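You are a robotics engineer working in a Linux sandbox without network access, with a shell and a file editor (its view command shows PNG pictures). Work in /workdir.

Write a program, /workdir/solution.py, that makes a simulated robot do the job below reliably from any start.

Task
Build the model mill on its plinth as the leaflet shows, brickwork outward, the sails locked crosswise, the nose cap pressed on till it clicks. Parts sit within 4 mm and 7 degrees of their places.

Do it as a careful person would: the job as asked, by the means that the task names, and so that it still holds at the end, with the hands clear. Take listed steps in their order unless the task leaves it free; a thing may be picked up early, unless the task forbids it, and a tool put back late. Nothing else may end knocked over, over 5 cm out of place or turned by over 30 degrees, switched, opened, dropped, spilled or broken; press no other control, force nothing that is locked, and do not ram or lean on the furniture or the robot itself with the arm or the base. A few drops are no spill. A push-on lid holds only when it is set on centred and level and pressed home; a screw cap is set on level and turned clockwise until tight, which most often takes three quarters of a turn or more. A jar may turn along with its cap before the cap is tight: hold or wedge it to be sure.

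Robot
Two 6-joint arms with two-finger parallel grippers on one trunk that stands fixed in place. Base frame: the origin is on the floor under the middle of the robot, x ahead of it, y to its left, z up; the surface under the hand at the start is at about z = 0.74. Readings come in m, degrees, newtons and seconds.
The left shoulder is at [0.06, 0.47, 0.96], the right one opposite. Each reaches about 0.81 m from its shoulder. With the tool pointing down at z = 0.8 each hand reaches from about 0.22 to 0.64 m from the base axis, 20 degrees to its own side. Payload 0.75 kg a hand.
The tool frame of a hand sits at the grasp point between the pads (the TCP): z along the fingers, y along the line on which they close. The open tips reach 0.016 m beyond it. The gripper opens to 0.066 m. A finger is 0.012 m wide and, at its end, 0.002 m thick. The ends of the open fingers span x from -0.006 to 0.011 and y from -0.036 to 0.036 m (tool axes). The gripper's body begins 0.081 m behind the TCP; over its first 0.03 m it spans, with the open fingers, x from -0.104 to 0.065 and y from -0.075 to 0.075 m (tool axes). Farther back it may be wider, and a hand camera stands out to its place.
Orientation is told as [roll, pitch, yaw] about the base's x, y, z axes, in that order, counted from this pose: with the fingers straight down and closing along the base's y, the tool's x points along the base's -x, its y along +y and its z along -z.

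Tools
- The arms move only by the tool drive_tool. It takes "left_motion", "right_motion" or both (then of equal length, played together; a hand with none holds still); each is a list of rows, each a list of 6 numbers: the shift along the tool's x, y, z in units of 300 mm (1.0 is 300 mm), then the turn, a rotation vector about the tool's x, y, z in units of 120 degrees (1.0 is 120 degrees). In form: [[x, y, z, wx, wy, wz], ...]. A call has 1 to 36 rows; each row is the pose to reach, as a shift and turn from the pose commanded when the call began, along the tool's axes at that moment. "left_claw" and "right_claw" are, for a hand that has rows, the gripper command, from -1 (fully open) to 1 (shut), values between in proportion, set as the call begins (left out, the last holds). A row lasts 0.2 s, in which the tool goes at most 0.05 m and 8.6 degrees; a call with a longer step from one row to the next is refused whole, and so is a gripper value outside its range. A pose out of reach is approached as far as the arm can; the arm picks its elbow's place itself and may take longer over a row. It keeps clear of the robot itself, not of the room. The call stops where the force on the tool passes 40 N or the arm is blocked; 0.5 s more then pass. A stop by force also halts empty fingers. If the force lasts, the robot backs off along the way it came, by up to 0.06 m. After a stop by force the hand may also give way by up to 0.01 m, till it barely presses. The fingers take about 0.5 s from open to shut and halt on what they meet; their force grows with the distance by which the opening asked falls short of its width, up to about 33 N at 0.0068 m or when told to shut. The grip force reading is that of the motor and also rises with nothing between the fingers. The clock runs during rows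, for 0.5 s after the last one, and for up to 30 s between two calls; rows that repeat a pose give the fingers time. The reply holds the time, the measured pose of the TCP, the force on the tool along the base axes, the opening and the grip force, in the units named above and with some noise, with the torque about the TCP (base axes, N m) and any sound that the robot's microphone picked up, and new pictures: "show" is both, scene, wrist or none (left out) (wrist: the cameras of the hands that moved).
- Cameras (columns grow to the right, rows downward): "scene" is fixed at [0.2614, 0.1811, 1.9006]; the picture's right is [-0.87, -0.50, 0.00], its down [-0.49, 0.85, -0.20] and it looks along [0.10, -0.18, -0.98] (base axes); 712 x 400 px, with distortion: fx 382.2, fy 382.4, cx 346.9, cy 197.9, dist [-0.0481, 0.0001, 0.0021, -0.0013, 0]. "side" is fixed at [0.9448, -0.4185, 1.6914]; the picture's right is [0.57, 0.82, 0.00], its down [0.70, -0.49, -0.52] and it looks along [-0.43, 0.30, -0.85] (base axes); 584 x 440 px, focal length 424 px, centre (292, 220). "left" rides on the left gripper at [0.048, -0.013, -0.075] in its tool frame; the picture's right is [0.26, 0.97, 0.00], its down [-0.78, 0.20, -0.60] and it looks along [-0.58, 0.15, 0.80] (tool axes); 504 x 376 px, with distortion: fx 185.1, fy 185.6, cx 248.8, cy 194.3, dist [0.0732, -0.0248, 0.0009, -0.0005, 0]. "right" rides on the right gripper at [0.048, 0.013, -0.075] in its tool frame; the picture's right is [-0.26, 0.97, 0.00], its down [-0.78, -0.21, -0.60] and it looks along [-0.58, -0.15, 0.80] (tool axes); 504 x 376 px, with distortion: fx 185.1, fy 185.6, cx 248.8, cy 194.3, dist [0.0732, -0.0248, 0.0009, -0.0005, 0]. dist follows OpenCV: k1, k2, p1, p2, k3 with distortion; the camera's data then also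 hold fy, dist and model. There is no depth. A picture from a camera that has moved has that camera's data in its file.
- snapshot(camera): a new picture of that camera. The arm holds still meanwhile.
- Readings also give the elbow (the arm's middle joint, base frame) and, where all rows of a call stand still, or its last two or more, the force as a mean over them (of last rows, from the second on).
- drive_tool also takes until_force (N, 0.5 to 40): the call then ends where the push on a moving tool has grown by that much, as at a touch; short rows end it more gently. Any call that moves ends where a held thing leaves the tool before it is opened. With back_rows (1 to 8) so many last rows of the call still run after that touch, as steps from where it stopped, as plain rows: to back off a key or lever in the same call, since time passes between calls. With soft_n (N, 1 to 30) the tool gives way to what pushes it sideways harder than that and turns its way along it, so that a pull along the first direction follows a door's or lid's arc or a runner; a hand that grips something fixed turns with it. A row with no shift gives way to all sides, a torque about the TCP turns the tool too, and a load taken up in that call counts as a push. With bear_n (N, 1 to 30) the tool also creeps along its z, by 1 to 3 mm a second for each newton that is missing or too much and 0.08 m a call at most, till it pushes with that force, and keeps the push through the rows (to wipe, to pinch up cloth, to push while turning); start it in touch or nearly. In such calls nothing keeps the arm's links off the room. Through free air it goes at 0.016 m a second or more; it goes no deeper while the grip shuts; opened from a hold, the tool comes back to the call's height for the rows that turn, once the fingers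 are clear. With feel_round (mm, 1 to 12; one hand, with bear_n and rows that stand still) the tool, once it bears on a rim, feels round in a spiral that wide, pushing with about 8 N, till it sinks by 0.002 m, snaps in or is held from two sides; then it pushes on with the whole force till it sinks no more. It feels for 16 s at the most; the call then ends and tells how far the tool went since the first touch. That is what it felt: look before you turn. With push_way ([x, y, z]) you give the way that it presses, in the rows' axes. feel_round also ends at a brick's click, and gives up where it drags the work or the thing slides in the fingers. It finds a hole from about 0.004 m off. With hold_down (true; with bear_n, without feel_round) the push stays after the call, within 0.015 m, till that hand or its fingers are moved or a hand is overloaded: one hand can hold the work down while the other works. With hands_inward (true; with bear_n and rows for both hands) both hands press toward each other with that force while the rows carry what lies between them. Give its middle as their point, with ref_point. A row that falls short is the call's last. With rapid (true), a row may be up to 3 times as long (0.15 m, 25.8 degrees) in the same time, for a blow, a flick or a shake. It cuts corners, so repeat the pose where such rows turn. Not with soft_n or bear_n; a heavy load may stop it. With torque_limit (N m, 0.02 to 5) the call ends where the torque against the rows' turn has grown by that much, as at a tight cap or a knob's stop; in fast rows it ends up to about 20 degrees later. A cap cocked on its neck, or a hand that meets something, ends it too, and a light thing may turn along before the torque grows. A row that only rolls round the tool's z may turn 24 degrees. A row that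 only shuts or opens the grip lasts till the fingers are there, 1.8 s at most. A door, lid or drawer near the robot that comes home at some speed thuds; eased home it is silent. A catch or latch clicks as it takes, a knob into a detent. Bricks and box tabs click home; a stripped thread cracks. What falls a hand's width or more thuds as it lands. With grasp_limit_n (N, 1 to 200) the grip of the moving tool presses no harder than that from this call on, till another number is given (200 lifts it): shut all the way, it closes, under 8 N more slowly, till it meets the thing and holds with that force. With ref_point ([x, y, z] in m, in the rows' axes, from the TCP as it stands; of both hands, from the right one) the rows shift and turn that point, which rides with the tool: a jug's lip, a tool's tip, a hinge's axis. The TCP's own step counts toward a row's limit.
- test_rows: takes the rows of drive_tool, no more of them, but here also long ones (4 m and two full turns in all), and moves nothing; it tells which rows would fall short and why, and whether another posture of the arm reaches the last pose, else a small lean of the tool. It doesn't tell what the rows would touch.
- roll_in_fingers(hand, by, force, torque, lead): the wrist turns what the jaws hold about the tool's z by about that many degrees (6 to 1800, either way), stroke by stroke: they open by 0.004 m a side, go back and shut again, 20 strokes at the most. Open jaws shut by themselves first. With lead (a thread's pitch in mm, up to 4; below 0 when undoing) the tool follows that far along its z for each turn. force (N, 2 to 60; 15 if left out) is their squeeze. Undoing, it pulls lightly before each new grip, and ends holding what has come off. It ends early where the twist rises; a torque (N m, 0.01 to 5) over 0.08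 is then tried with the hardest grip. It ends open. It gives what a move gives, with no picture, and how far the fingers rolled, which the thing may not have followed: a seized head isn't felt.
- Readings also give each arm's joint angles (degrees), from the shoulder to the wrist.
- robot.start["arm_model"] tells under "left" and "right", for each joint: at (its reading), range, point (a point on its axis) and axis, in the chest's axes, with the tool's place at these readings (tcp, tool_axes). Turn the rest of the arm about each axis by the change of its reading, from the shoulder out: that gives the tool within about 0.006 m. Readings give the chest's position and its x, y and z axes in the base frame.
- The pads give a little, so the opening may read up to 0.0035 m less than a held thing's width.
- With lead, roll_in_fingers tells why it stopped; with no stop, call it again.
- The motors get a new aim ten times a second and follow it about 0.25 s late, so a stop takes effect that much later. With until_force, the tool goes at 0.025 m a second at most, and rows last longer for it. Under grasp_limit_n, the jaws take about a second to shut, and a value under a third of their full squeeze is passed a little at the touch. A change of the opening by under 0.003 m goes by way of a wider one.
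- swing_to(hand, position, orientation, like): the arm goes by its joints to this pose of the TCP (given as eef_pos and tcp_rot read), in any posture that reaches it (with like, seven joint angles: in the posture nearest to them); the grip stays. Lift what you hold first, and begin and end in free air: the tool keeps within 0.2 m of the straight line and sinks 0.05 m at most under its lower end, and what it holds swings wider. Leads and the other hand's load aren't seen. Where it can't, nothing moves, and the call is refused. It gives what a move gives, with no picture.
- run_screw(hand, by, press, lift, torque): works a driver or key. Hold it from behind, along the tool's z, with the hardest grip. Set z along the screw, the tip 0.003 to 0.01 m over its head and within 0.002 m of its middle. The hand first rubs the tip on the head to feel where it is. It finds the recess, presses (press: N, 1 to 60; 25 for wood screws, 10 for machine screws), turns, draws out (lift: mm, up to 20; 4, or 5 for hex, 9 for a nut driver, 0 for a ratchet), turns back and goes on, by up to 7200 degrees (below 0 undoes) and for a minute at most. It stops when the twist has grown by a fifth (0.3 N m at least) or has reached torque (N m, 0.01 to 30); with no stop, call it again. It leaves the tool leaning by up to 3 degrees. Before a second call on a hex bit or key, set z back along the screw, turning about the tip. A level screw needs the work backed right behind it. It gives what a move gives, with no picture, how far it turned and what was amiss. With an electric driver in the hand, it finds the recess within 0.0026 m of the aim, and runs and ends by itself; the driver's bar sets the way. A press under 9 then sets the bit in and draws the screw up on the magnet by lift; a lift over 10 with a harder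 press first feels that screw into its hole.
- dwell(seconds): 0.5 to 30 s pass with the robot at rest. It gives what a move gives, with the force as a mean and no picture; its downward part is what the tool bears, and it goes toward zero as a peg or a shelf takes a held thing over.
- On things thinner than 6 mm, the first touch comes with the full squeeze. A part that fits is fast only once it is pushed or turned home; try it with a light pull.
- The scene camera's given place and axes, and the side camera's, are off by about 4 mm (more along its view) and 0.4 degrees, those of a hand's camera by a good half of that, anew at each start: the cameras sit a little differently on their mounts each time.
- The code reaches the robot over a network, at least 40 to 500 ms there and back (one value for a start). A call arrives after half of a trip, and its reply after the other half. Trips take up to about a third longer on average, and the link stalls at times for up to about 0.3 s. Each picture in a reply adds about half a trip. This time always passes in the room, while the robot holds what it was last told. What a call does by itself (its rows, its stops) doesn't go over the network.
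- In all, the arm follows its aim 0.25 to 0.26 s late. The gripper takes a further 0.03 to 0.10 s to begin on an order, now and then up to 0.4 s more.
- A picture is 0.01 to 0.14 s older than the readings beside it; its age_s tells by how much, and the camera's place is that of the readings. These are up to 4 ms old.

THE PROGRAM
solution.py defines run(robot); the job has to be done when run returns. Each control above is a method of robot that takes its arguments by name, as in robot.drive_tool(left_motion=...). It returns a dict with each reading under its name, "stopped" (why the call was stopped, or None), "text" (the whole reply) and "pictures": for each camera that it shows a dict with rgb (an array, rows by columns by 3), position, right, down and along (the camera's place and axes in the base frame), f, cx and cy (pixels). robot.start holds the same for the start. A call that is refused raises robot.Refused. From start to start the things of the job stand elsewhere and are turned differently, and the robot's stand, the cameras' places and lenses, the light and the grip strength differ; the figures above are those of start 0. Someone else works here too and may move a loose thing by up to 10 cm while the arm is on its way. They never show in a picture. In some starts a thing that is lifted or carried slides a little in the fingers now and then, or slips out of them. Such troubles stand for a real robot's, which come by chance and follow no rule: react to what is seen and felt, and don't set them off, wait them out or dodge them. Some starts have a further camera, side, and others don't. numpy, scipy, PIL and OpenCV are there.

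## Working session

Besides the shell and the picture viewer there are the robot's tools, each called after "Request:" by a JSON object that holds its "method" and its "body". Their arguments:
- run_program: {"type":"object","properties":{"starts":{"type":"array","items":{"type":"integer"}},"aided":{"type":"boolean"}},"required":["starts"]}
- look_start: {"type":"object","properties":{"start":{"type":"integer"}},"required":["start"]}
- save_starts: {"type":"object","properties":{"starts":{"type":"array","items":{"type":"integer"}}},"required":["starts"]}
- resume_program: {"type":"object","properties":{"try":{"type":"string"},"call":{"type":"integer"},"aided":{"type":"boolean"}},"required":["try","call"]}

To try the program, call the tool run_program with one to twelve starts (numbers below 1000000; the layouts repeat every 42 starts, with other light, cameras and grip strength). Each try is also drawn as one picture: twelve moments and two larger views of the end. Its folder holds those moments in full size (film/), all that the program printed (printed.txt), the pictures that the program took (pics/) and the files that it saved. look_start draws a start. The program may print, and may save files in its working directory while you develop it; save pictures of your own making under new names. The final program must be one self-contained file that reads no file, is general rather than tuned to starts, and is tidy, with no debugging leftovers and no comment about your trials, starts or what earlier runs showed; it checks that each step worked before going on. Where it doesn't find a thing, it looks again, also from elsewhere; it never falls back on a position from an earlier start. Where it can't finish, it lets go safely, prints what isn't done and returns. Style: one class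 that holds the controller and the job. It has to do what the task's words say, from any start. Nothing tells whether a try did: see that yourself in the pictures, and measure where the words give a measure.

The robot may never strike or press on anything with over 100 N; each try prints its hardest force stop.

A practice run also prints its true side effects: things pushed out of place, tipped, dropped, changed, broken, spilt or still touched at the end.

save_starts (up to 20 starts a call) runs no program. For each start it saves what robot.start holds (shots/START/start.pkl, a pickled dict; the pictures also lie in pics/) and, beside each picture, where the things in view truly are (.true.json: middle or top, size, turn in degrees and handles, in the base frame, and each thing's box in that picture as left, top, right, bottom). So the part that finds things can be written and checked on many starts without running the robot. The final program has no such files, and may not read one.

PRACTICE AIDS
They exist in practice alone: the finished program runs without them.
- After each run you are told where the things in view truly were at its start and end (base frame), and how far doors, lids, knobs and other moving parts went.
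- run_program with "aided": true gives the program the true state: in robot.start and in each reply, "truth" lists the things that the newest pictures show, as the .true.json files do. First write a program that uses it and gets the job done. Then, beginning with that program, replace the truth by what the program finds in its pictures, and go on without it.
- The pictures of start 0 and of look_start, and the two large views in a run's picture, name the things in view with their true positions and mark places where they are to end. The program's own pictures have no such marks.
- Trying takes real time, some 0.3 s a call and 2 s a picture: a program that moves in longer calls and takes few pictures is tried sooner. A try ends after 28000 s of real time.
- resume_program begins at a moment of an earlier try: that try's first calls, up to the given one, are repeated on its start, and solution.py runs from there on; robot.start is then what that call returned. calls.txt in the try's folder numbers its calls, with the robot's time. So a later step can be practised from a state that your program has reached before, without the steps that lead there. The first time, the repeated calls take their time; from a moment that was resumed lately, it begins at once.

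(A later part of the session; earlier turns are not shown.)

```bash
cd /workdir && cat src/d_arm.py src/e_estimate.py
```

```text
# ---------------------------------------------------------------- arms

LINKS = np.array([[0, 0, 0], [0, 0, 0], [0.05955, 0, 0.3], [0, 0, 0.3], [0, 0, 0], [0, 0, 0.1998]])
JOINT_AXES = (2, 1, 1, 2, 1, 2)
LOWEST, HIGHEST = np.array([[-150, -29, 22, -166, 17, -166], [150, 70.3, 168, 166, 120, 166]]) * DEG
FARTHEST_AIM = np.array([174, 69.8, 176, 174, 125, 174]) * DEG
PINCH = np.array([3.5, 0, 13]) * MM
POINTING_DOWN = np.diag([-1.0, 1.0, -1.0])
WIDEST, EMPTY_GAP, FULL_SQUEEZE = 66 * MM, 0.7 * MM, 200
DROOP = np.array([0, 0.165, 0.184, 0.7, 0.35, 4]) * DEG  # for each N m of the arm's own weight
GIVE = np.array([1.1, 0.18, 0.2, 0.65, 1.2, 4]) * DEG  # for each N m of a push
PLAY = spread(0.35, 0.08)
EFFORT = np.array([0.3, 0.3, 0.2, 0.25, 0.25, 0.25])
# Balls along the arm: shares of the shoulder's, elbow's and wrist's places, and radius.
LIMBS = np.array([[0, k / 5, 1 - k / 5, 0.05] for k in (1, 2, 3, 4)] + [[0, 1, 0, 0.07], [0.3, 0.7, 0, 0.06]])


def joint_frames(shoulder, joints):
    """The frames after each joint, the last being the tool's; joints may hold many postures."""
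    frame, frames = pose(shoulder), []
    for link, axis, angle in zip(LINKS, JOINT_AXES, np.moveaxis(joints, -1, 0)):
        a, b = (axis + 1) % 3, (axis + 2) % 3
        step = np.tile(pose(link), np.shape(angle) + (1, 1))
        step[..., a, a] = step[..., b, b] = np.cos(angle)
        step[..., b, a], step[..., a, b] = np.sin(angle), -np.sin(angle)
        frame = frame @ step
        frames.append(frame)
    return frames


def joints_for(shoulder, tools):
    """Joint angles for tool poses, elbow up; not a number where they are out of reach."""
    upper, lower, bend = np.linalg.norm(LINKS[2]), LINKS[3, 2], np.arctan2(LINKS[2, 0], LINKS[2, 2])
    x, y, z = np.moveaxis(tools[..., :3, 3] - LINKS[5, 2] * tools[..., :3, 2] - shoulder, -1, 0)
    reach, slope = np.sqrt(x * x + y * y + z * z), np.arctan2(np.hypot(x, y), z)
    with np.errstate(invalid="ignore"):
        first = slope - np.arccos((upper ** 2 + reach ** 2 - lower ** 2) / (2 * upper * reach)) - bend
        second = slope + np.arccos((lower ** 2 + reach ** 2 - upper ** 2) / (2 * lower * reach))
    outward = unit(np.stack([x, y, 0 * z], -1))
    forearm = frames_of(0 * outward, np.cross(Z, outward), outward * np.sin(second)[..., None] + Z * np.cos(second)[..., None])
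    wrist = np.swapaxes(forearm[..., :3, :3], -1, -2) @ tools[..., :3, :3]
    return np.stack([np.arctan2(y, x), first, second - first, np.arctan2(wrist[..., 1, 2], wrist[..., 0, 2]),
                     np.arccos(np.clip(wrist[..., 2, 2], -1, 1)), np.arctan2(wrist[..., 2, 1], -wrist[..., 2, 0])], -1)


def posture_cost(joints):
    """Nothing for an easy posture, more toward the ends of the joints' ranges, infinite beyond them."""
    room = np.minimum(joints - LOWEST, HIGHEST - joints)
    cost = (np.maximum(1 - room / (np.array([10, 7, 20, 12, 12, 12]) * DEG), 0) ** 2).sum(-1) * 3
    return np.where((room > 0).all(-1), cost, np.inf)


def tool_rates(frames):
    """The tool's twist, in its own axes, for a turn of each joint."""
    back = inverse(frames[-1])
    return np.stack([adjoint(back @ frame)[:, 3 + axis] for frame, axis in zip(frames, JOINT_AXES)], 1)


def weight_torques(frames):
    masses = ((1, 0.79, (0.01, 0, 0.2)), (2, 0.32, (0, 0, 0.1)), (3, 0.41, (0, 0, -0.05)),
              (4, 0.12, (0, 0, 0.047)), (5, 0.6, (-0.015, 0, -0.085)))
    torques = np.zeros(6)
    for link, mass, centre in masses:
        for joint in range(link + 1):
            lever, axis = carry(frames[link], np.array(centre)) - frames[joint][:3, 3], frames[joint][:3, JOINT_AXES[joint]]
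            torques[joint] += 9.81 * mass * (lever[0] * axis[1] - lever[1] * axis[0])
    return torques


def finger_outline(side, gap=0.0):
    """Solids and marks of one finger, in the tool's axes."""
    def inner(x, z):
        return x, side * (gap / MM / 2 - 0.2 + 7.3 * (14.7 - z) / 72), z

    def slab(*corners):
        return np.array([point for x, z, thick in corners for point in (inner(x, z), (x, side * (gap / MM / 2 + thick), z))])

    blade = slab((-1.1, 15.9, 1.4), (9, 15.9, 1.4), (20.2, -41.3, 27.1), (-19.9, -54.3, 21.9), (-27.5, -58.3, 21.9), (12, -58.3, 22))
    knuckle = slab(*[(18.9 + x, z - 49.8, 25.9) for x, z, _ in circle(17.6, 0)])
    carriage = slab(*[(x, z, 32) for x in (-18.3, 19.4) for z in (-58.3, -70.3)])
    window = np.array([inner(*at) for at in ((-16.7, -55.3), (2.8, -1.8), (11, -43), (20.2, -52.9), (19.1, -55.3))])
    return [blade, knuckle, carriage], [(window, -Y * side)]


def jaws_model():
    (solids, marks), (more_solids, more_marks) = (finger_outline(side, WIDEST) for side in (1, -1))
    return fixture(solids + more_solids, marks + more_marks, pitch=0.7)


def hand_balls():
    """Balls that wrap a shut hand with some room to spare, and the way each moves as the fingers open."""
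    balls = []
    for depth, side in itertools.product((1.2, 3.8, 7, 11, 16, 22, 29, 38, 49, 62), (-1, 1)):
        radius = 0.9 + 0.16 * depth
        for x in np.linspace(radius - 1.1 - 0.34 * depth, 9 - radius + 0.26 * depth, 4 if depth < 20 else 3):
            balls.append((x, side * (0.1 * depth + radius), 16 - depth, radius + 0.8 + 0.08 * depth, side / 2 / MM))
    balls += [(0, y, -89, 33, 0) for y in (-42, -14, 14, 42)] + [(*corner, 21, 0) for corner in box(22, 124, (-97, -80))]
    balls += [(43, -10, -88, 30, 0), (43, 10, -88, 30, 0), (-90, 0, -122, 42, 0), (-55, 0, -122, 40, 0)]
    balls += [(0, 0, -125, 50, 0), (-5, 0, -165, 50, 0), (-5, 0, -200, 54, 0)]
    balls = np.array(balls) * MM
    return balls[:, :4], np.outer(balls[:, 4], [0, 1, 0, 0])


SHUT_HAND, HAND_OPENING = hand_balls()


def hand_at(tools, gap, load=np.zeros((0, 4))):
    """The balls of a hand and of what it holds, for one or many tool poses and openings."""
    balls = np.vstack([SHUT_HAND, load]) + np.multiply.outer(gap, np.vstack([HAND_OPENING, 0 * load]))
    centres = carry_each(tools, balls[..., :3])
    return np.concatenate([centres, np.broadcast_to(balls[..., 3:], centres.shape[:-1] + (1,))], -1)


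def least_gap(balls, others):
    """The least distance between each set of balls and one other set."""
    centres, points = balls[..., :3].astype(np.float32), others[:, :3].astype(np.float32)
    squares = (centres ** 2).sum(-1)[..., None] - 2 * centres @ points.T + (points ** 2).sum(-1)
    return ((np.sqrt(np.maximum(squares, 0)) - others[:, 3].astype(np.float32)).min(-1) - balls[..., 3]).min(-1)


# ---------------------------------------------------------------- grasps

STANDOFF, LIFT = 35 * MM, 30 * MM
# A part that is hard to get at is taken askew or by the very tips: the slant, and how much less deep.
MAKESHIFTS = np.array([(slant * DEG, less * MM) for less in (0, 2, 4.5) for slant in (0, -9, 9, -18, 18, -27, 27, -36, 36)])
LET_FALL = 4 * MM  # a part that is laid down may be let go this far up, if the fingertips are in the way
MEETING_PLACES = np.array([(-110, y, z) for y in (-110, -40, 30) for z in (100, 160)]) * MM  # over the mat
PASSING, LAYING = 5.0, 4.0  # costs of handing a part over, and of laying it down or taking it up again


def opening(width):
    return np.minimum(width + 13 * MM, WIDEST)


def crowding(gaps, balls):
    """The cost of the gaps that a set of balls leaves to its surroundings; grazing them is a last resort."""
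    costs, grazing = 2 * np.maximum(1 - gaps / (0.3 * balls[..., 3] + 3 * MM), 0) ** 2, -gaps.min(-1) / MM
    return np.where(grazing < 3.5, costs.max(-1) + 0.1 * costs.sum(-1) + (grazing > 0.9) * (10 + 8 * grazing), np.inf)


def makeshift(tools, widths, slant, less):
    """Grasps with the line of closing slanted, and so much deeper that both fingers still reach."""
    tools = tools @ pose(PINCH, X * slant) @ pose(-PINCH - Z * less)
    return shifted(tools, tools[..., :3, 2] * np.expand_dims(widths, -1) * abs(np.sin(slant)) / 2)


def straddles(model, tools, widths):
    balls = np.hstack([hand_at(tools @ place(z=-back), widths) for back in (-1, 15)])
    return gaps_to(model, np.eye(4), balls.reshape(-1, 4), 5 * MM).reshape(len(tools), -1).min(1)


def tools_for(grips, pitch):
    """The tool's poses all round each grip's line of closing, with their widths and costs."""
    found = []
    for (point, line, width, cost), side in itertools.product(grips, (1, -1)):
        ways = rotation(np.outer(np.arange(0, 360, pitch) * DEG, line)) @ (X if line[2] else Z)
        found += [(tool @ pose(-PINCH), width * MM, cost) for tool in frames_of(np.array(point) * MM, line * side, ways)]
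    return map(np.array, zip(*found))


def grasps_of(model):
    """The ways to hold a part: the tool's poses in the part's axes, with their widths and costs."""
    if model.grasps is None:
        tools, widths, costs = tools_for(model.grips, 15)
        fine = np.minimum(straddles(model, tools, widths), straddles(model, tools, opening(widths))) > -1.3 * MM
        tools, widths, costs = tools[fine], widths[fine], costs[fine]
        rooms = np.array([straddles(model, makeshift(tools, widths, *how), opening(widths)) for how in MAKESHIFTS])
        x, _, z = carry_each(np.linalg.inv(tools), model.points).T
        bites = 17 * MM - np.where(np.abs(x - PINCH[0]) < 9 * MM, z, PINCH[2]).min(0) - MAKESHIFTS[:, 1:]
        twisting = np.where(widths < 7 * MM, bites / (5 * MM), 1)  # a deep bite askew jams a thin part in its holder
        extras = (twisting * MAKESHIFTS[:, :1] / (14 * DEG)) ** 2 + (MAKESHIFTS[:, 1:] / (1.2 * MM)) ** 2
        extras[(rooms < np.minimum(rooms[0] - 0.3 * MM, MM)) | (bites < 3 * MM)] = np.inf
        model.grasps = Record(tools=tools, widths=widths, costs=costs, extras=extras, passing=None)
    return model.grasps


def passing_costs(model, tool, width):
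    """The cost of handing a part, held so, to each grasp of the other hand, for each likeness."""
    grasps = grasps_of(model)
    takers = inverse(tool) @ model.likenesses[:, None] @ grasps.tools
    spacing = np.linalg.norm(carry_each(takers, PINCH[None])[..., 0, :] - PINCH, axis=-1) + np.abs(grasps.widths - width) / 2
    worth = (takers[..., 2, 2] < 0.4) & (spacing > 14 * MM)
    costs = np.full(worth.shape, np.inf)
    widths = np.broadcast_to(grasps.widths, worth.shape)[worth]
    gaps = least_gap(hand_at(takers[worth], widths + 6 * MM), hand_at(np.eye(4), width + 6 * MM))
    costs[worth] = np.where(gaps > 4 * MM, PASSING + 5 * np.maximum(1 - gaps / (20 * MM), 0) ** 2, np.inf)
    return costs + grasps.costs


def laying_costs(model, tools, widths, letting_go):
    """The cost of laying a part down, or taking it up, for each way it can rest, each likeness and each grasp;
    and which way is up then in the part's axes, for a part may be let go at a tilt from which it falls back."""
    def height(ups):
        return -(ups @ (model.corners - model.balance).T).min(-1)

    tools = model.likenesses[:, None] @ tools
    balls, backward = hand_at(shifted(tools, -model.balance), opening(widths)), -tools[..., :3, 2]
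    tilts = np.arange(0, 71 if letting_go else 21, 10)[:, None, None, None] * DEG
    lowest, results = height(np.array(model.rests)[:, 2]).min(), []
    for rest in model.rests:
        up, wobbly = rest[2], height(unit(circle(1, 1)) @ rest).min() < height(rest[2])
        ups = unit(up * np.cos(tilts) + unit(backward - up * (backward @ up)[..., None]) * np.sin(tilts))
        heights = height(ups)
        falls_back = np.logical_and.accumulate(np.diff(heights, axis=0) > 0)[1:] | (tilts[:-2, ..., 0] == 0)
        gaps = np.sum(balls[..., :3] * ups[..., None, :], -1) - balls[..., 3] + heights[..., None] + 2 * MM
        costs = LAYING + (heights - heights[0]) / (5 * MM) + 1 - np.sum(backward * ups, -1)
        costs += crowding(gaps + LET_FALL * letting_go, balls) + letting_go * (heights[0] / lowest - 1 + 7 * wobbly)
        costs = np.where(falls_back, costs[:-2], np.inf)
        results.append((costs.min(0), np.take_along_axis(ups, costs.argmin(0)[None, ..., None], 0)[0]))
    return map(np.array, zip(*results))
# ---------------------------------------------------------------- the controller and the job

SURE, DOUBTFUL = 0.5, 0.3  # shares of a thing's edges that a picture has to bear out
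HOVER = 15 * MM  # how far before its first gate a part is brought
THROUGH = 3.5 * MM  # how far past a gate a part has to be seen
SLACKS = spread(0.05, 0.05), spread(2, 5), spread(6, 15)  # how far a thing may have strayed since it was last seen
SLIDING = np.array([1, 0.15, 1, 0.2, 1, 0.2])  # how freely a held thing shifts along, and turns about, the tool's axes
THREADED = np.array([0.1, 0.1, 1, 0.3, 0.3, 1])  # the same for a thing on the shaft, in its own axes


class Trouble(Exception):
    """A step did not work."""


class MillBuilder:
    """Keeps one joint estimate of the arms, cameras and parts, and builds the mill step by step."""

    def __init__(self, robot):
        self.robot = robot
        self.random = np.random.default_rng(0)
        self.unknowns, self.covariance = [], np.zeros((0, 0))
        self.fingers = [fixture(*finger_outline(side)) for side in (1, -1)]
        self.cameras = [self.new_camera(name, camera_pose(picture), spread(8, 0.5))
                        for name, picture in robot.start["pictures"].items() if name not in ("left", "right")]
        self.arms = [self.new_arm("left", 1), self.new_arm("right", -1)]
        self.steps = [Record(name=name, model=model, base=base, seat=seat, holders=holders)
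                      for name, model, base, seat, holders in kit()]
        self.mat, self.plinth = self.new_thing("mat", mat_model()), self.new_thing("plinth", plinth_model())
        self.leaflet, self.jaws = self.new_thing("leaflet", leaflet_model()), self.new_thing("jaws", jaws_model())
        self.parts = [self.new_thing(step.name, step.model, step.holders) for step in self.steps]
        for step, thing in zip(self.steps, self.parts):
            thing.moves_left = 3 * (step.base != "plinth" and len(step.holders) < 4)
        self.built = {"plinth": self.plinth}
        self.room, self.failures, self.clicked = [], 0, False
        self.note(robot.start)

    # ------------------------------------------------------------ the estimate

    def unknown(self, value, deviations, **more):
        """Adds six numbers to the estimate: a vector, or the twist of a pose."""
        count = len(self.covariance)
        self.covariance = np.pad(self.covariance, (0, 6))
        self.covariance[count:, count:] = np.diag(np.square(deviations))
        self.unknowns.append(Record(value=value, rows=slice(count, count + 6), **more))
        return self.unknowns[-1]

    def new_camera(self, name, frame, deviations, holder=None):
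        return self.unknown(frame, deviations, name=name, holder=holder, mat_colour=np.array([84.0, 90.0, 92.0]))

    def new_thing(self, name, model, holders=()):
        return self.unknown(np.eye(4), spread(0, 0), name=name, model=model, holders=holders, holder=None,
                            known=False, doubts=0, false_spots=[], base=None, freedom=1)

    def new_arm(self, name, side):
        shoulder = np.array([0.06, 0.47 * side, 0.96])
        arm = Record(name=name, side=side, shoulder=shoulder, joints=np.zeros(6), bias=np.zeros(6),
                   load=None, width=0.0, wear=0, lost_aim=True, way_back=None,
                   commanded=self.read_pose(name, self.robot.start), home=np.array([-25 * side, -27, 122, 0, 75, 0]) * DEG,
                   base=self.unknown(pose(shoulder), spread(np.array([10, 10, 6]), 0.6)),
                   offsets=self.unknown(np.zeros(6), np.array([0.7, 0.6, 0.8, 2, 1.5, 3.5]) * DEG),
                   flex=self.unknown(np.zeros(6), np.array([0, 0.1, 0.15, 0.5, 0.5, 0]) * DEG),
                   play=self.unknown(np.zeros(6), PLAY))
        arm.lens = inverse(arm.commanded) @ camera_pose(self.robot.start["pictures"][name])
        arm.camera = self.new_camera(name, arm.lens, spread(np.array([1.4, 1.4, 2.8]), 0.3), arm)
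        return arm

    @staticmethod
    def read_pose(name, reply):
        turn = Rotation.from_euler("xyz", reply[f"{name}_tcp_rot"], degrees=True).as_matrix()
        return pose(reply[f"{name}_eef_pos"], turn @ POINTING_DOWN)

    def note(self, reply):
        self.clicked |= bool(re.search("heard.*(snap|click)", reply["text"]))
        for arm in self.arms:
            arm.gap = reply[f"{arm.name}_finger_gap"]
            self.note_pose(arm, self.read_pose(arm.name, reply))

    def note_pose(self, arm, reading):
        """Takes a new reading; the play in the joints changes the more, the farther they have turned."""
        joints = joints_for(arm.shoulder, reading)
        keep = 0.98 * np.exp(-np.abs(joints - arm.joints).max() / (10 * DEG))
        arm.reading, arm.joints, arm.torques = reading, joints, weight_torques(joint_frames(arm.shoulder, joints))
        arm.play.value = arm.play.value * keep
        self.covariance[arm.play.rows] *= keep
        self.covariance[:, arm.play.rows] *= keep
        self.loosen(arm.play, PLAY * np.sqrt(1 - keep ** 2))
        self.loosen(arm.offsets, np.array([0.02, 0.02, 0.03, 0.06, 0.06, 0.08]) * DEG * (1 - keep))
        self.loosen(arm.base, spread(0.2, 0.01) * (1 - keep))
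        self.update_tool(arm)

    def update_tool(self, arm):
        arm.error = arm.offsets.value + arm.flex.value * arm.torques
        frames = joint_frames(0, arm.joints + arm.error)
        arm.tool = nudged(arm.base.value @ frames[-1], arm.play.value)
        arm.rates = np.zeros((6, len(self.covariance)))
        arm.rates[:, arm.offsets.rows] = tool_rates(frames)
        arm.rates[:, arm.flex.rows] = tool_rates(frames) * arm.torques
        arm.rates[:, arm.base.rows] = adjoint(inverse(frames[-1]))
        arm.rates[:, arm.play.rows] = np.eye(6)

    @staticmethod
    def where(item):
        return item.holder.tool @ item.value if item.holder else item.value

    def middle(self, thing):
        return carry(self.where(thing), thing.model.centre)

    def rates(self, item):
        """The item's twist in the room for a change of each estimated number."""
        rates = adjoint(inverse(item.value)) @ item.holder.rates if item.holder else np.zeros((6, len(self.covariance)))
        rates[:, item.rows] += np.eye(6)
        return rates

    def loosen(self, item, deviations):
        """Admits that the item may have changed by so much."""
        self.covariance[item.rows, item.rows] += np.diag(np.square(deviations))

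    @staticmethod
    def straying(thing, slack):
        """Six twists by which a thing may have strayed about its middle, or slid in the fingers."""
        if thing.holder:
            return adjoint(inverse(thing.value) @ pose(PINCH)) * slack * SLIDING
        return adjoint(pose(thing.model.centre)) * slack * thing.freedom

    def sway(self, items, frame, twists):
        """Admits that the items may have moved as one, by twists in the axes of the frame."""
        factor = np.zeros((len(self.covariance), 6))
        for item in items:
            factor[item.rows] = adjoint(inverse(item.value) @ frame) @ twists
        self.covariance += factor @ factor.T

    def with_riders(self, thing):
        return [thing] + [rider for part in self.parts if part.base is thing for rider in self.with_riders(part)]

    def unsettle(self, thing, slack):
        self.sway(self.with_riders(thing), thing.value, self.straying(thing, slack))

    def unsettle_mat(self, millimetres):
        """The mat anchors the estimate, so if it was dragged, it is the robot and the cameras that moved."""
        twists = np.diag(spread(X + Y, 0.15 * Z)) * millimetres
        self.sway([arm.base for arm in self.arms] + self.cameras, self.mat.value, twists)

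    def redefine(self, thing, value, rates):
        thing.value = value
        self.covariance[thing.rows] = rates @ self.covariance
        self.covariance[:, thing.rows] = self.covariance @ rates.T

    def put(self, thing, frame, deviations):
        """Starts the estimate of a thing afresh."""
        thing.holder, thing.known, thing.doubts, thing.freedom = None, True, 0, 1
        self.redefine(thing, frame, 0 * self.rates(thing))
        self.unsettle(thing, deviations)

    def hand_to(self, thing, arm):
        """From now on the thing goes with that hand, or with none."""
        frame, rates = self.where(thing), self.rates(thing)
        if arm:
            frame = inverse(arm.tool) @ frame
            rates -= adjoint(inverse(frame)) @ arm.rates
            arm.load, arm.wear = thing, 0
        if thing.holder:
            thing.holder.load = None
        thing.holder = arm
        self.redefine(thing, frame, rates)

    def things(self):
        return [thing for thing in (self.plinth, self.mat, self.leaflet, *self.parts) if thing.known]

    def other(self, arm):
        return self.arms[arm is self.arms[0]]

    # ------------------------------------------------------------ looking

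    def snapshot(self, camera):
        picture = self.robot.snapshot(camera=camera.name)["pictures"][camera.name]
        if camera.holder:
            self.note_pose(camera.holder, camera_pose(picture) @ inverse(camera.holder.lens))
        view = view_of(picture, camera.mat_colour)
        view.camera, view.pose, view.scores = camera, self.where(camera), {}
        view.reading = camera.holder and camera.holder.reading
        back = inverse(view.pose)
        view.fingers = [(finger, back @ arm.tool @ pose(Y * side * arm.gap / 2))
                        for arm in self.arms for finger, side in zip(self.fingers, (1, -1))]
        balls = np.vstack([self.arm_balls(arm, arm.joints, arm.gap) for arm in self.arms if arm is not camera.holder])
        view.arms = np.c_[carry(back, balls[:, :3]), balls[:, 3] - 4 * MM][balls[:, 3] > 30 * MM]
        if self.mat.known:
            spots = carry(back @ self.mat.value, np.c_[self.random.uniform(-MAT_HALF, MAT_HALF, (300, 2)), np.zeros(300)])
            spots = spots[in_sight(view, spots, self.blockers(view, self.mat))]
            if len(spots) > 40:
                view.mat_colour = camera.mat_colour = np.median(look_up(view, view.rgb, project(view, spots)), 0)
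        return view

    def blockers(self, view, but):
        back = inverse(view.pose)
        return [(thing.model, back @ self.where(thing)) for thing in self.things() if thing is not but]

    def sight(self, view, frame, thing):
        """The view, the pose in its camera's axes, and the things that may stand in the way."""
        frame, blockers = inverse(view.pose) @ frame, self.blockers(view, thing)
        centre = carry(frame, thing.model.centre)
        others = np.array([carry(at, other.centre) for other, at in blockers]).reshape(-1, 3)
        aside = np.linalg.norm(others - np.outer(np.clip(others @ centre / (centre @ centre), 0, 1), centre), axis=1)
        return view, frame, [pair for pair, gap in zip(blockers, aside) if gap < pair[0].radius + 1.3 * thing.model.radius]

    def track(self, view, thing, slacks=SLACKS[:1], needed=SURE):
        """Corrects the estimate by what the picture shows of one thing, if it bears the thing out."""
        sight = self.sight(view, self.where(thing), thing)
        rates = self.rates(thing) - adjoint(inverse(sight[1])) @ self.rates(view.camera)
        sizes, eye = thing.model.high - thing.model.low, unit(inverse(sight[1])[:3, 3] - thing.model.centre)
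        edge_on = sizes.min() < 0.15 * sizes.max() and abs(eye[sizes.argmin()]) < 0.3
        best = None
        for slack in slacks:
            strays = self.straying(thing, slack)
            expected = rates @ self.covariance @ rates.T + strays @ strays.T
            fit = align(thing.model, [sight], expected, self.random)
            if not best or fit.score > best.score + 0.1:
                best = Record(**vars(fit), slack=slack, expected=expected)
            if best.score > SURE + 0.25 * (not edge_on) or best.length < 50:
                break
        if best.score > needed:
            self.unsettle(thing, best.slack * (thing is not self.mat))
            prior = np.linalg.inv(best.expected)
            gain = self.covariance @ rates.T @ prior
            change = gain @ twist_between(np.eye(4), best.move)
            self.covariance -= gain @ (best.expected - np.linalg.inv(prior + best.information)) @ gain.T
            self.covariance = (self.covariance + self.covariance.T) / 2
            for item in self.unknowns:
                item.value = (nudged if item.value.ndim == 2 else np.add)(item.value, change[item.rows])
            for arm in self.arms:
                self.update_tool(arm)
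            view.pose = self.where(view.camera)
        return best

    def look(self, camera, *focus):
        return self.study(self.snapshot(camera), *focus)

    def study(self, view, *focus, most=6):
        """Tracks the things in focus, and the largest of the others."""
        def prominence(thing):
            corners = carry(inverse(view.pose) @ self.where(thing), thing.model.skin)
            return thing.model.radius * view.focal[0] * np.mean(in_picture(view, project(view, corners)) / np.linalg.norm(corners, axis=1))

        sizes = {thing: prominence(thing) for thing in self.things() if thing not in (self.leaflet, *focus) and not thing.holder}
        others = sorted((thing for thing in sizes if sizes[thing] > 3), key=lambda thing: -sizes[thing] * (1 + 9 * (thing is self.plinth)))[:most]
        for thing in others + list(focus):
            fit = self.track(view, thing, SLACKS if thing in focus else SLACKS[:1])
            if fit.score > SURE:
                thing.doubts = 0
            elif fit.score < DOUBTFUL and fit.length > 50:
                thing.doubts += 1
            if fit.length > 30:
                view.scores[thing] = fit.score
        return view

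    def study_again(self, views, *focus):
        """Goes over earlier pictures with what has become known since."""
        for view in views:
            arm = view.camera.holder
            if arm:
                reading = arm.reading
                self.note_pose(arm, view.reading)
            view.pose = self.where(view.camera)
            self.study(view, *focus, most=0 if focus else 9)
            if arm:
                self.note_pose(arm, reading)

    def calibrate_camera(self, arm):
        """Finds how the camera sits on the hand from the open fingers in its picture."""
        view = self.snapshot(arm.camera)
        view.fingers = []
        self.put(self.jaws, np.eye(4), spread(0, 0))
        self.jaws.holder = arm
        self.unsettle(self.jaws, spread(0.15, 0.5) / SLIDING)
        return self.track(view, self.jaws, needed=DOUBTFUL).score > DOUBTFUL
```

```bash
cd /workdir && cat src/f_motion.py src/h_plan.py
```

```text
    # ------------------------------------------------------------ moving

    @staticmethod
    def postures(arm, tools):
        """The joint readings at which the tool truly has these poses."""
        return joints_for(0, inverse(arm.base.value) @ tools @ nudged(np.eye(4), -arm.play.value)) - arm.error

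    @staticmethod
    def arm_balls(arm, joints, gap, load=np.zeros((0, 4))):
        frames = [arm.base.value @ frame for frame in joint_frames(0, joints + arm.error)]
        joined = np.stack([frames[k][..., :3, 3] for k in (0, 2, 3)], -2)
        centres = LIMBS[:, :3] @ joined
        limbs = np.concatenate([centres, np.broadcast_to(LIMBS[:, 3:], centres.shape[:-1] + (1,))], -1)
        return np.concatenate([hand_at(frames[-1], gap, load), limbs], -2)

    @staticmethod
    def load_balls(arm):
        skin = carry(arm.load.value, arm.load.model.skin) if arm.load else np.zeros((0, 3))
        return np.c_[skin, np.full(len(skin), 2 * MM)]

    def clearance(self, balls, ignoring=(), enough=15 * MM, furniture=True):
        """For each set of balls, the room left to the things and the furniture."""
        flat = balls.reshape(-1, 4)
        gaps = np.full(len(flat), enough)
        low, high = (flat[:, :3] - flat[:, 3:]).min(0), (flat[:, :3] + flat[:, 3:]).max(0)
        for model, frame in self.room * furniture + [(thing.model, self.where(thing)) for thing in self.things() if thing not in ignoring]:
            centre = carry(frame, model.centre)
            if np.linalg.norm(centre - np.clip(centre, low, high)) < model.radius + enough:
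                gaps = np.minimum(gaps, gaps_to(model, frame, flat, enough))
        return gaps.reshape(balls.shape[:-1]).min(-1)

    def arm_clearance(self, arm, postures, enough=15 * MM):
        """The room that the arm has in these postures, with what it holds and with the other arm where it is."""
        other = self.other(arm)
        balls = self.arm_balls(arm, postures, arm.gap, self.load_balls(arm))
        return np.minimum(self.clearance(balls, [arm.load], enough), least_gap(balls, self.arm_balls(other, other.joints, other.gap)))

    def send(self, arm, aims, **options):
        """Plays commanded poses as rows."""
        poses = [arm.commanded]
        for aim in aims:
            start, (distance, angle) = poses[-1], apart(poses[-1], aim)
            count = int(max(distance / 0.048, angle / (8.3 * DEG))) + 1
            poses += [nudged(start, twist_between(start, aim) * (k + 1) / count) for k in range(count)]
        poses = poses[1:]
        while poses:
            rows = [twist_between(arm.commanded, aim) / spread(300, 120) for aim in poses[:36]]
            rows = list(itertools.takewhile(lambda row: np.abs(row).max() < 1, rows))
            reply = self.robot.drive_tool(**{f"{arm.name}_motion": np.array(rows).tolist()}, **options)
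            arm.commanded, poses = poses[len(rows) - 1], poses[len(rows):]
            self.check_move(reply, [arm])

    def check_move(self, reply, arms):
        """Takes the readings, and makes sure that the move ran to its end and nothing was lost on the way."""
        self.note(reply)
        mishap = reply["stopped"] or "out of reach" in reply["text"] and "a pose was out of reach"
        for arm in arms if mishap else ():
            arm.commanded, arm.lost_aim = arm.reading if reply["stopped"] else self.aim_for(arm, arm.joints), True
        for arm, thing in [(arm, arm.load) for arm in arms if arm.load and arm.gap < EMPTY_GAP]:
            self.hand_to(thing, None)
            thing.known, mishap = False, f"the {thing.name} left the {arm.name} hand"
        if mishap:
            raise Trouble(mishap)

    @staticmethod
    def aim_for(arm, posture, way=0, force=np.zeros(3)):
        """The pose to command for a posture: it makes up for the droop, leads each joint by its friction
        the way it is to turn, and adds what presses the tool with the given force."""
        frames = joint_frames(arm.shoulder, posture)
        torques = weight_torques(frames)
        friction = np.array([0.25, 0.22 + 0.077 * abs(torques[1]), 0.48, 0.15, 0.15, 0.3]) * DEG
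        pressing = GIVE * (force @ frames[-1][:3, :3] @ tool_rates(frames)[:3])
        aim = posture - DROOP * torques + friction * way + pressing + arm.bias
        return joint_frames(arm.shoulder, np.minimum(aim, FARTHEST_AIM))[-1]

    def follow(self, arm, postures, forces=np.zeros(3)):
        """Goes through the postures, pushing with the given forces, and comes to rest in the last."""
        if not np.isfinite(postures).all():
            raise Trouble(f"the {arm.name} arm does not reach that far")
        ways = np.clip(np.diff(postures, axis=0, prepend=[arm.joints]) / (0.04 * DEG), -1, 1)
        aims = [self.aim_for(arm, *row) for row in zip(postures, ways, np.broadcast_to(forces, (len(ways), 3)))]
        self.send(arm, aims + [aims[-1], self.aim_for(arm, postures[-1])])

    def glide(self, arm, goal, step=15 * MM):
        """Moves the tool in a straight line."""
        (distance, angle), twist = apart(arm.tool, goal), twist_between(arm.tool, goal)
        count = int(max(distance / step, angle / (5 * DEG))) + 1
        self.follow(arm, self.postures(arm, np.array([nudged(arm.tool, twist * (k + 1) / count) for k in range(count)])))

    def settle(self, arm, goal, within, lenient=np.zeros(3)):
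        """Brings the tool to a pose through free air, learning by how much each joint misses its aim.
        A miss counts less along the lenient direction."""
        for _ in range(4):
            miss = carry(goal, PINCH) - carry(arm.tool, PINCH)
            if np.linalg.norm(miss - 0.7 * lenient * (miss @ lenient)) < within and apart(arm.tool, goal)[1] < within / 0.05:
                break
            self.glide(arm, goal)
            arm.bias = np.clip(arm.bias + 0.2 * (self.postures(arm, goal) - arm.joints), -DEG, DEG)

    def regain_aim(self, arm):
        """Rows count from the commanded pose, which a stop leaves unsure; a swing to the spot sets it anew."""
        aim = self.aim_for(arm, arm.joints)
        turn = Rotation.from_matrix(aim[:3, :3] @ POINTING_DOWN).as_euler("xyz", degrees=True)
        try:
            self.note(self.robot.swing_to(hand=arm.name, position=aim[:3, 3].tolist(), orientation=turn.tolist()))
            arm.commanded, arm.lost_aim = aim, False
        except self.robot.Refused:
            arm.lost_aim = True

    def set_gap(self, arm, gap, **options):
        if gap < WIDEST or arm.gap < WIDEST - MM:
            options[f"{arm.name}_claw"] = float(np.clip(1 - 2 * gap / WIDEST, -1, 1))
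            self.send(arm, [arm.commanded], **options)

    @staticmethod
    def path_through(corners, step, turn):
        """Postures along straight lines between postures, so close that the tool shifts and turns by no more than given."""
        path = []
        for start, end in zip(corners, corners[1:]):
            tools = joint_frames(0, np.linspace(start, end, 5))[-1]
            count = int(4 * np.max([np.divide(apart(a, b), (step, turn)) for a, b in zip(tools, tools[1:])])) + 1
            path += list(np.linspace(start, end, max(count, int(np.abs(end - start).max() / (2 * turn)) + 1) + 1)[1:])

    def detours(self, arm, paths):
        """Ways to prolong one of the paths: raising the arm, drawing the hand back, then whatever chance offers."""
        def raised(posture, degrees):
            return posture - np.eye(6)[1] * degrees * DEG

        def drawn(posture, shift):
            return joints_for(0, joint_frames(0, posture)[-1] @ pose(shift))

        yield from ((paths[0], raised(paths[0][0], degrees)) for degrees in (4, 12))
        yield paths[0], drawn(paths[0][0], -Z * 45 * MM)
        yield paths[-1], raised(paths[-1][-1], 15)
        while True:
            path = paths[self.random.integers(len(paths))]
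            yield path, np.r_[arm.home[:3], path[-1][3:]]
            yield path, drawn(path[-1], self.random.normal(-15 * Z, 30) * MM)
            yield path, raised(path[-1], 5) + self.random.normal(0, [6, 6, 12, 12, 15, 25]) * DEG

    def route(self, arm, goal):
        """Corners of a free path to a posture, or None; near its ends it may be as close to things as they are."""
        ends = np.array([arm.joints, goal])
        places, rooms = joint_frames(0, ends)[-1][:, :3, 3], self.arm_clearance(arm, ends)
        rooms = np.minimum(rooms - 2 * MM, 0.55 * rooms)

        def is_free(*corners):
            path = self.path_through(corners, 8 * MM, 4 * DEG)
            ramps = rooms + 0.15 * np.linalg.norm(joint_frames(0, path)[-1][:, None, :3, 3] - places, axis=2)
            return (self.arm_clearance(arm, path) > np.minimum(ramps.min(1), 12 * MM)).all()

        if is_free(*ends):
            return list(ends)
        trees = [[[end]] for end in ends]
        growths = [self.detours(arm, tree) for tree in trees]
        for side in (0, 1) * 80:
            path, via = next(growths[side])
            via = np.clip(via, LOWEST, HIGHEST)
            if np.isfinite(via).all() and is_free(path[-1], via):
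                trees[side].append(path + [via])
                for mate in trees[1 - side][-3:]:
                    if is_free(via, mate[-1]):
                        return (path + [via] + mate[::-1])[::1 - 2 * side]
        return None

    def travel(self, arm, goal, may_ask=True):
        """Goes to a posture on a free path; the other arm may be asked to make way."""
        other = self.other(arm)
        if not np.isfinite(goal).all():
            raise Trouble(f"the {arm.name} arm does not reach that far")
        room = least_gap(self.arm_balls(arm, goal, arm.gap), self.arm_balls(other, other.joints, other.gap))
        corners = room > 0 and self.route(arm, goal)
        if not corners and may_ask and not other.load:
            self.go_home(other)
            corners = self.route(arm, goal)
        if not corners:
            raise Trouble(f"the {arm.name} arm has no free way")
        self.take_route(arm, corners)

    def take_route(self, arm, corners):
        path = np.vstack([arm.joints, self.path_through(corners, 28 * MM if arm.load else 38 * MM, 7 * DEG)])
        self.follow(arm, np.vstack([path[:2].mean(0), path[1:-1], 0.3 * path[-2] + 0.7 * path[-1], path[-1]]))
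        arm.bias = arm.bias * 0.6
        if arm.load:
            self.unsettle(arm.load, spread(0.6, 1.5))
        if arm.lost_aim and self.arm_clearance(arm, arm.joints) > 10 * MM:
            self.regain_aim(arm)

    def go_home(self, arm):
        if np.abs(arm.joints - arm.home)[:3].max() > 5 * DEG:
            self.travel(arm, np.r_[arm.home[:5], np.clip(arm.joints[5], -1.5, 1.5)], may_ask=False)

    def face(self, arm, point, distances, dislike, clear_of=None):
        """Points the hand's camera at a point; `dislike` prices the directions from there to the camera."""
        slopes, bearings, rolls, distances = (grid.ravel()[:, None] for grid in np.meshgrid(
            np.arange(5, 90, 16) * DEG, np.arange(0, 360, 20) * DEG, np.arange(0, 360, 45) * DEG, distances))
        level = np.cos(bearings) * X + np.sin(bearings) * Y
        back, across = np.cos(slopes) * level + np.sin(slopes) * Z, np.cross(Z, level)
        tools = frames_of(point + back * distances, across * np.cos(rolls) + np.cross(back, across) * np.sin(rolls), -back)
        tools = shifted(tools, tools[:, :3, 0] * (0.25 * distances - 25 * MM))
        postures, eyes = self.postures(arm, tools), (tools @ arm.camera.value)[:, :3, 3]
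        costs = posture_cost(postures) + np.abs(postures - arm.joints) @ EFFORT + dislike(unit(eyes - point)) + 15 * distances[:, 0]
        order = np.argsort(costs + self.failures * self.random.random(len(costs)))[:np.isfinite(costs).sum()]
        for batch in np.array_split(order, len(order) // 60 + 1)[:12] if len(order) else ():
            fine = self.arm_clearance(arm, postures[batch]) > 12 * MM
            if clear_of is not None:
                fine &= least_gap(self.arm_balls(arm, postures[batch], arm.gap), clear_of) > 20 * MM
            for k in batch[fine][:8]:
                near = [point + unit(eyes[k] - point) * 25 * MM]
                hidden = any(hides(thing.model, thing.value, eyes[k], np.array(near))[0] for thing in self.things() if not thing.holder)
                corners = not hidden and self.route(arm, postures[k])
                if corners:
                    self.take_route(arm, corners)
                    return True
        return False
    # ------------------------------------------------------------ planning

    def step_named(self, name):
        return next(step for step in self.steps if step.name == name)

    def seat(self, step):
        """Where the step's part belongs; the light sail goes crosswise to the dark one, however that has turned."""
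        base = self.where(self.built[step.base]) if step.base in self.built else self.seat(self.step_named(step.base))
        seat = base @ step.seat
        if step.name == "light sail" and "dark sail" in self.built:
            return frames_of(seat[:3, 3], -self.built["dark sail"].value[:3, 0], seat[:3, 2])
        return seat

    def drawn_place(self, step):
        """Where the leaflet has the step's part, whatever play there is in the parts below."""
        return (self.plinth.value if step.base == "plinth" else self.drawn_place(self.step_named(step.base))) @ step.seat

    def depth_in(self, step, thing):
        """How far the thing has entered the step's seat; nought if it is elsewhere."""
        x, y, z = carry(inverse(self.seat(step)), self.middle(thing)) - thing.model.centre
        return max(thing.model.entry - z, 0) * (np.hypot(x, y) < 6 * MM and z > -5 * MM)

    def threaded(self, thing):
        """Whether the thing stays on the shaft by itself."""
        if "head" not in self.built:
            return False
        x, y, z = carry(inverse(self.built["head"].value) @ self.where(thing), thing.model.balance) - SHAFT_TIP
        return np.hypot(y, z) < 6 * MM and (3 * MM < x < 60 * MM or self.clicked and thing is self.parts[-1])

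    def way_out(self, thing):
        """The shift that frees a part from where it lies, or from a seat in which it sits amiss.
        Nothing is drawn off the shaft, for the mill would come along."""
        for step in self.steps:
            if step.model is thing.model and step.base in self.built and self.depth_in(step, thing):
                return self.seat(step)[:3, 2] * (self.depth_in(step, thing) + HOVER) * (not self.threaded(thing))
        return Z * LIFT

    def reach_costs(self, arm, thing, tools, widths, way):
        """The cost of having the hand on the thing at these poses, with room to back off and to shift the given way."""
        postures = self.postures(arm, np.array([tools, tools @ pose(-Z * STANDOFF), shifted(tools, way / 2), shifted(tools, way)]))
        costs = posture_cost(postures).max(0) + 0.4 * (1 + tools[..., 2, 2]) + 0.2 * np.abs(postures[0, ..., 3])
        fine = np.isfinite(costs) & (np.ptp(postures, axis=0).max(-1) < 50 * DEG)
        costs[~fine] = np.inf
        costs += self.failures * self.random.random(costs.shape)
        if fine.any():
            balls = self.arm_balls(arm, postures[:, fine], opening(np.broadcast_to(widths, fine.shape)[fine]))
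            costs[fine] += crowding(self.clearance(balls[..., None, :], [thing], 24 * MM), balls).max(0)
        return costs

    def seating_costs(self, arm, step, thing, tools, widths):
        seat = self.seat(step)
        return self.reach_costs(arm, thing, seat @ thing.model.likenesses[:, None] @ tools, widths, seat[:3, 2] * (thing.model.entry + HOVER))

    def costs_to_go(self, step, thing, changes, parking=False):
        """For each arm and grasp, the cost of seating the thing with at most so many changes of grasp."""
        model, grasps = thing.model, grasps_of(thing.model)
        costs = np.array([self.seating_costs(arm, step, thing, grasps.tools, grasps.widths).min(0) for arm in self.arms])
        costs += grasps.costs
        if changes and grasps.passing is None:
            grasps.passing = np.array([passing_costs(model, *grasp).min(0) for grasp in zip(grasps.tools, grasps.widths)])
            grasps.down, grasps.up = (next(laying_costs(model, grasps.tools, grasps.widths, down)) for down in (True, False))
        for _ in range(changes):
            by_laying = (grasps.down.min(1) + (grasps.up.min(1) + costs.min(0)).min(1, keepdims=True)).min(0)
            costs = np.minimum(np.minimum(costs, by_laying), (grasps.passing + costs[::-1, None]).min(2))
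        return np.array([by_laying] * 2) if parking else costs

    def cheapest_pick(self, things, to_go):
        """The best way to take up one of the like things: cost, thing, arm and grasp (tool's pose, width, slant)."""
        likenesses, grasps = things[0].model.likenesses, grasps_of(things[0].model)
        best = np.inf, None, None, None
        for (how, extras), thing, (arm, more) in itertools.product(zip(MAKESHIFTS, grasps.extras), things, zip(self.arms, to_go)):
            costs = extras + grasps.costs + more
            worth = costs < best[0]
            if worth.any():
                tools, widths = makeshift(likenesses[:, None] @ grasps.tools, grasps.widths, *how)[:, worth], grasps.widths[worth]
                costs = costs[worth] + self.reach_costs(arm, thing, self.where(thing) @ tools, widths, self.way_out(thing))
                index = np.unravel_index(costs.argmin(), costs.shape)
                if costs[index] < best[0]:
                    best = costs[index], thing, arm, (tools[index], widths[index[1]], how[0])
        return best

    def choose_pick(self, step, things, parking=False):
        best = (np.inf,) if parking else self.cheapest_pick(things, self.costs_to_go(step, things[0], 0))
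        if best[0] > PASSING + 2:
            best = self.cheapest_pick(things, self.costs_to_go(step, things[0], 3, parking))
        if best[1] is None:
            raise Trouble(f"no grasp was found for the {step.name}")
        self.plan_cost = best[0], 0  # DEV
        return best[1:]

    @contextlib.contextmanager
    def with_mill_before(self, step, without=()):
        """Plans as if the mill stood as it will when the step's turn comes, and the given things were gone."""
        room, gone = self.room, [thing for thing in without if thing.known]
        self.room = room + [(earlier.model, self.seat(earlier)) for earlier in self.steps[:self.steps.index(step)]]
        for thing in gone:
            thing.known = False
        try:
            yield
        finally:
            self.room = room
            for thing in gone:
                thing.known = True

    def gets_hemmed_in(self, step, thing):
        """Whether the growing mill will make it hard to take the thing from where it lies."""
        earlier = self.parts[:self.steps.index(step)]
        with self.with_mill_before(step, earlier):
            later = self.cheapest_pick([thing], (0, 0))[0]
        with self.with_mill_before(self.steps[0], earlier):
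            return later > 6 and later > self.cheapest_pick([thing], (0, 0))[0] + 4

    def free_spots(self, thing):
        """Places on the mat with room for the thing, the nearer ones first."""
        reach = MAT_HALF - thing.model.radius - 15 * MM
        spots = carry(self.mat.value, level_grid(*zip(-reach, reach), 15 * MM).reshape(-1, 3))
        patch = level_grid(*[span(2 * thing.model.radius + 20 * MM)] * 2, 8 * MM).reshape(-1, 3) + Z * 6 * MM
        patch = patch[np.linalg.norm(patch, axis=1) < thing.model.radius + 12 * MM]
        spots = spots[self.clearance(np.insert(spots[:, None] + patch, 3, 0, 2), [thing]) > 5 * MM]
        chosen = []
        for spot in spots[np.argsort(np.linalg.norm(spots[:, :2] - [0.3, 0], axis=1))]:
            if all(np.linalg.norm(spot - other) > 50 * MM for other in chosen):
                chosen.append(spot)
        return np.reshape(chosen[:20], (-1, 3))

    def cheapest_change(self, thing, costs, leaving, taking, way):
        """The best of the poses at which one grasp leaves the thing and one of those priced in `costs` takes it:
        cost, pose, and the new grasp."""
        giver, grasps, best = thing.holder, grasps_of(thing.model), (np.inf, None, None)
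        giving = self.reach_costs(giver, thing, leaving @ inverse(thing.value), giver.width, way)
        leaving, taking, giving = leaving[giving < 6], taking[giving < 6], giving[giving < 6]
        for index in zip(*np.unravel_index(np.argsort(costs, None)[:30 * bool(len(giving))], costs.shape)):
            if costs[index] + giving.min() + 1.5 < best[0]:
                tool, width = thing.model.likenesses[index[1]] @ grasps.tools[index[2]], grasps.widths[index[2]]
                both = costs[index] + giving + self.reach_costs(self.arms[index[0]], thing, taking @ tool, width, way)
                if both.min() < best[0]:
                    best = both.min(), leaving[both.argmin()], (tool, width, 0)
        return best

    def choose_change(self, step, thing, parking=False):
        """How to get a better grasp on a held thing: the cost, its pose for the change, and the other hand's
        grasp on it there, or None if it is to be laid down."""
        model, grasps, giver = thing.model, grasps_of(thing.model), thing.holder
        held, to_go = inverse(thing.value), self.costs_to_go(step, thing, 2)[:, None]
        passing, best = passing_costs(model, held, giver.width) + to_go, (np.inf, None, None)
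        passing[self.arms.index(giver)] = np.inf
        if np.isfinite(passing.min()) and not parking:
            frames = centred_at(model, carry(self.mat.value, MEETING_PLACES), Rotation.random(400, 0).as_matrix())
            best = self.cheapest_change(thing, passing, frames, frames, 0 * Z)
        downs, ups = laying_costs(model, held[None], giver.width, True)
        laying = [down.min() + up + grasps.costs + to_go for down, up in zip(downs, grasps.up)]
        for k in np.argsort([costs.min() for costs in laying]):
            if laying[k].min() < best[0]:
                likeness, spots, rest = downs[k].argmin(), self.free_spots(thing), model.rests[k]
                flat, tilted = (rest @ tilt @ model.likenesses[likeness, :3, :3]
                                for tilt in (np.eye(3), turn_onto(ups[k, likeness, 0], rest[2])))
                hand = (hand_at(shifted(held, -model.centre), opening(giver.width)) @ np.r_[tilted[2], -1]).min()
                low, high = (-((model.corners - model.centre) @ turn[2]).min() for turn in (flat, tilted))
                high = np.clip(MM - hand, high, high + LET_FALL + 2 * MM)
                leaving = centred_at(model, spots + Z * high, spins(24)[:, :3, :3] @ tilted)
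                taking = centred_at(model, spots + Z * (low + 2 * MM), spins(24)[:, :3, :3] @ flat)
                cost, frame, _ = self.cheapest_change(thing, laying[k], leaving, taking, Z * LIFT)
                best = min(best, (cost, frame, None), key=lambda choice: choice[0])
        return best
```

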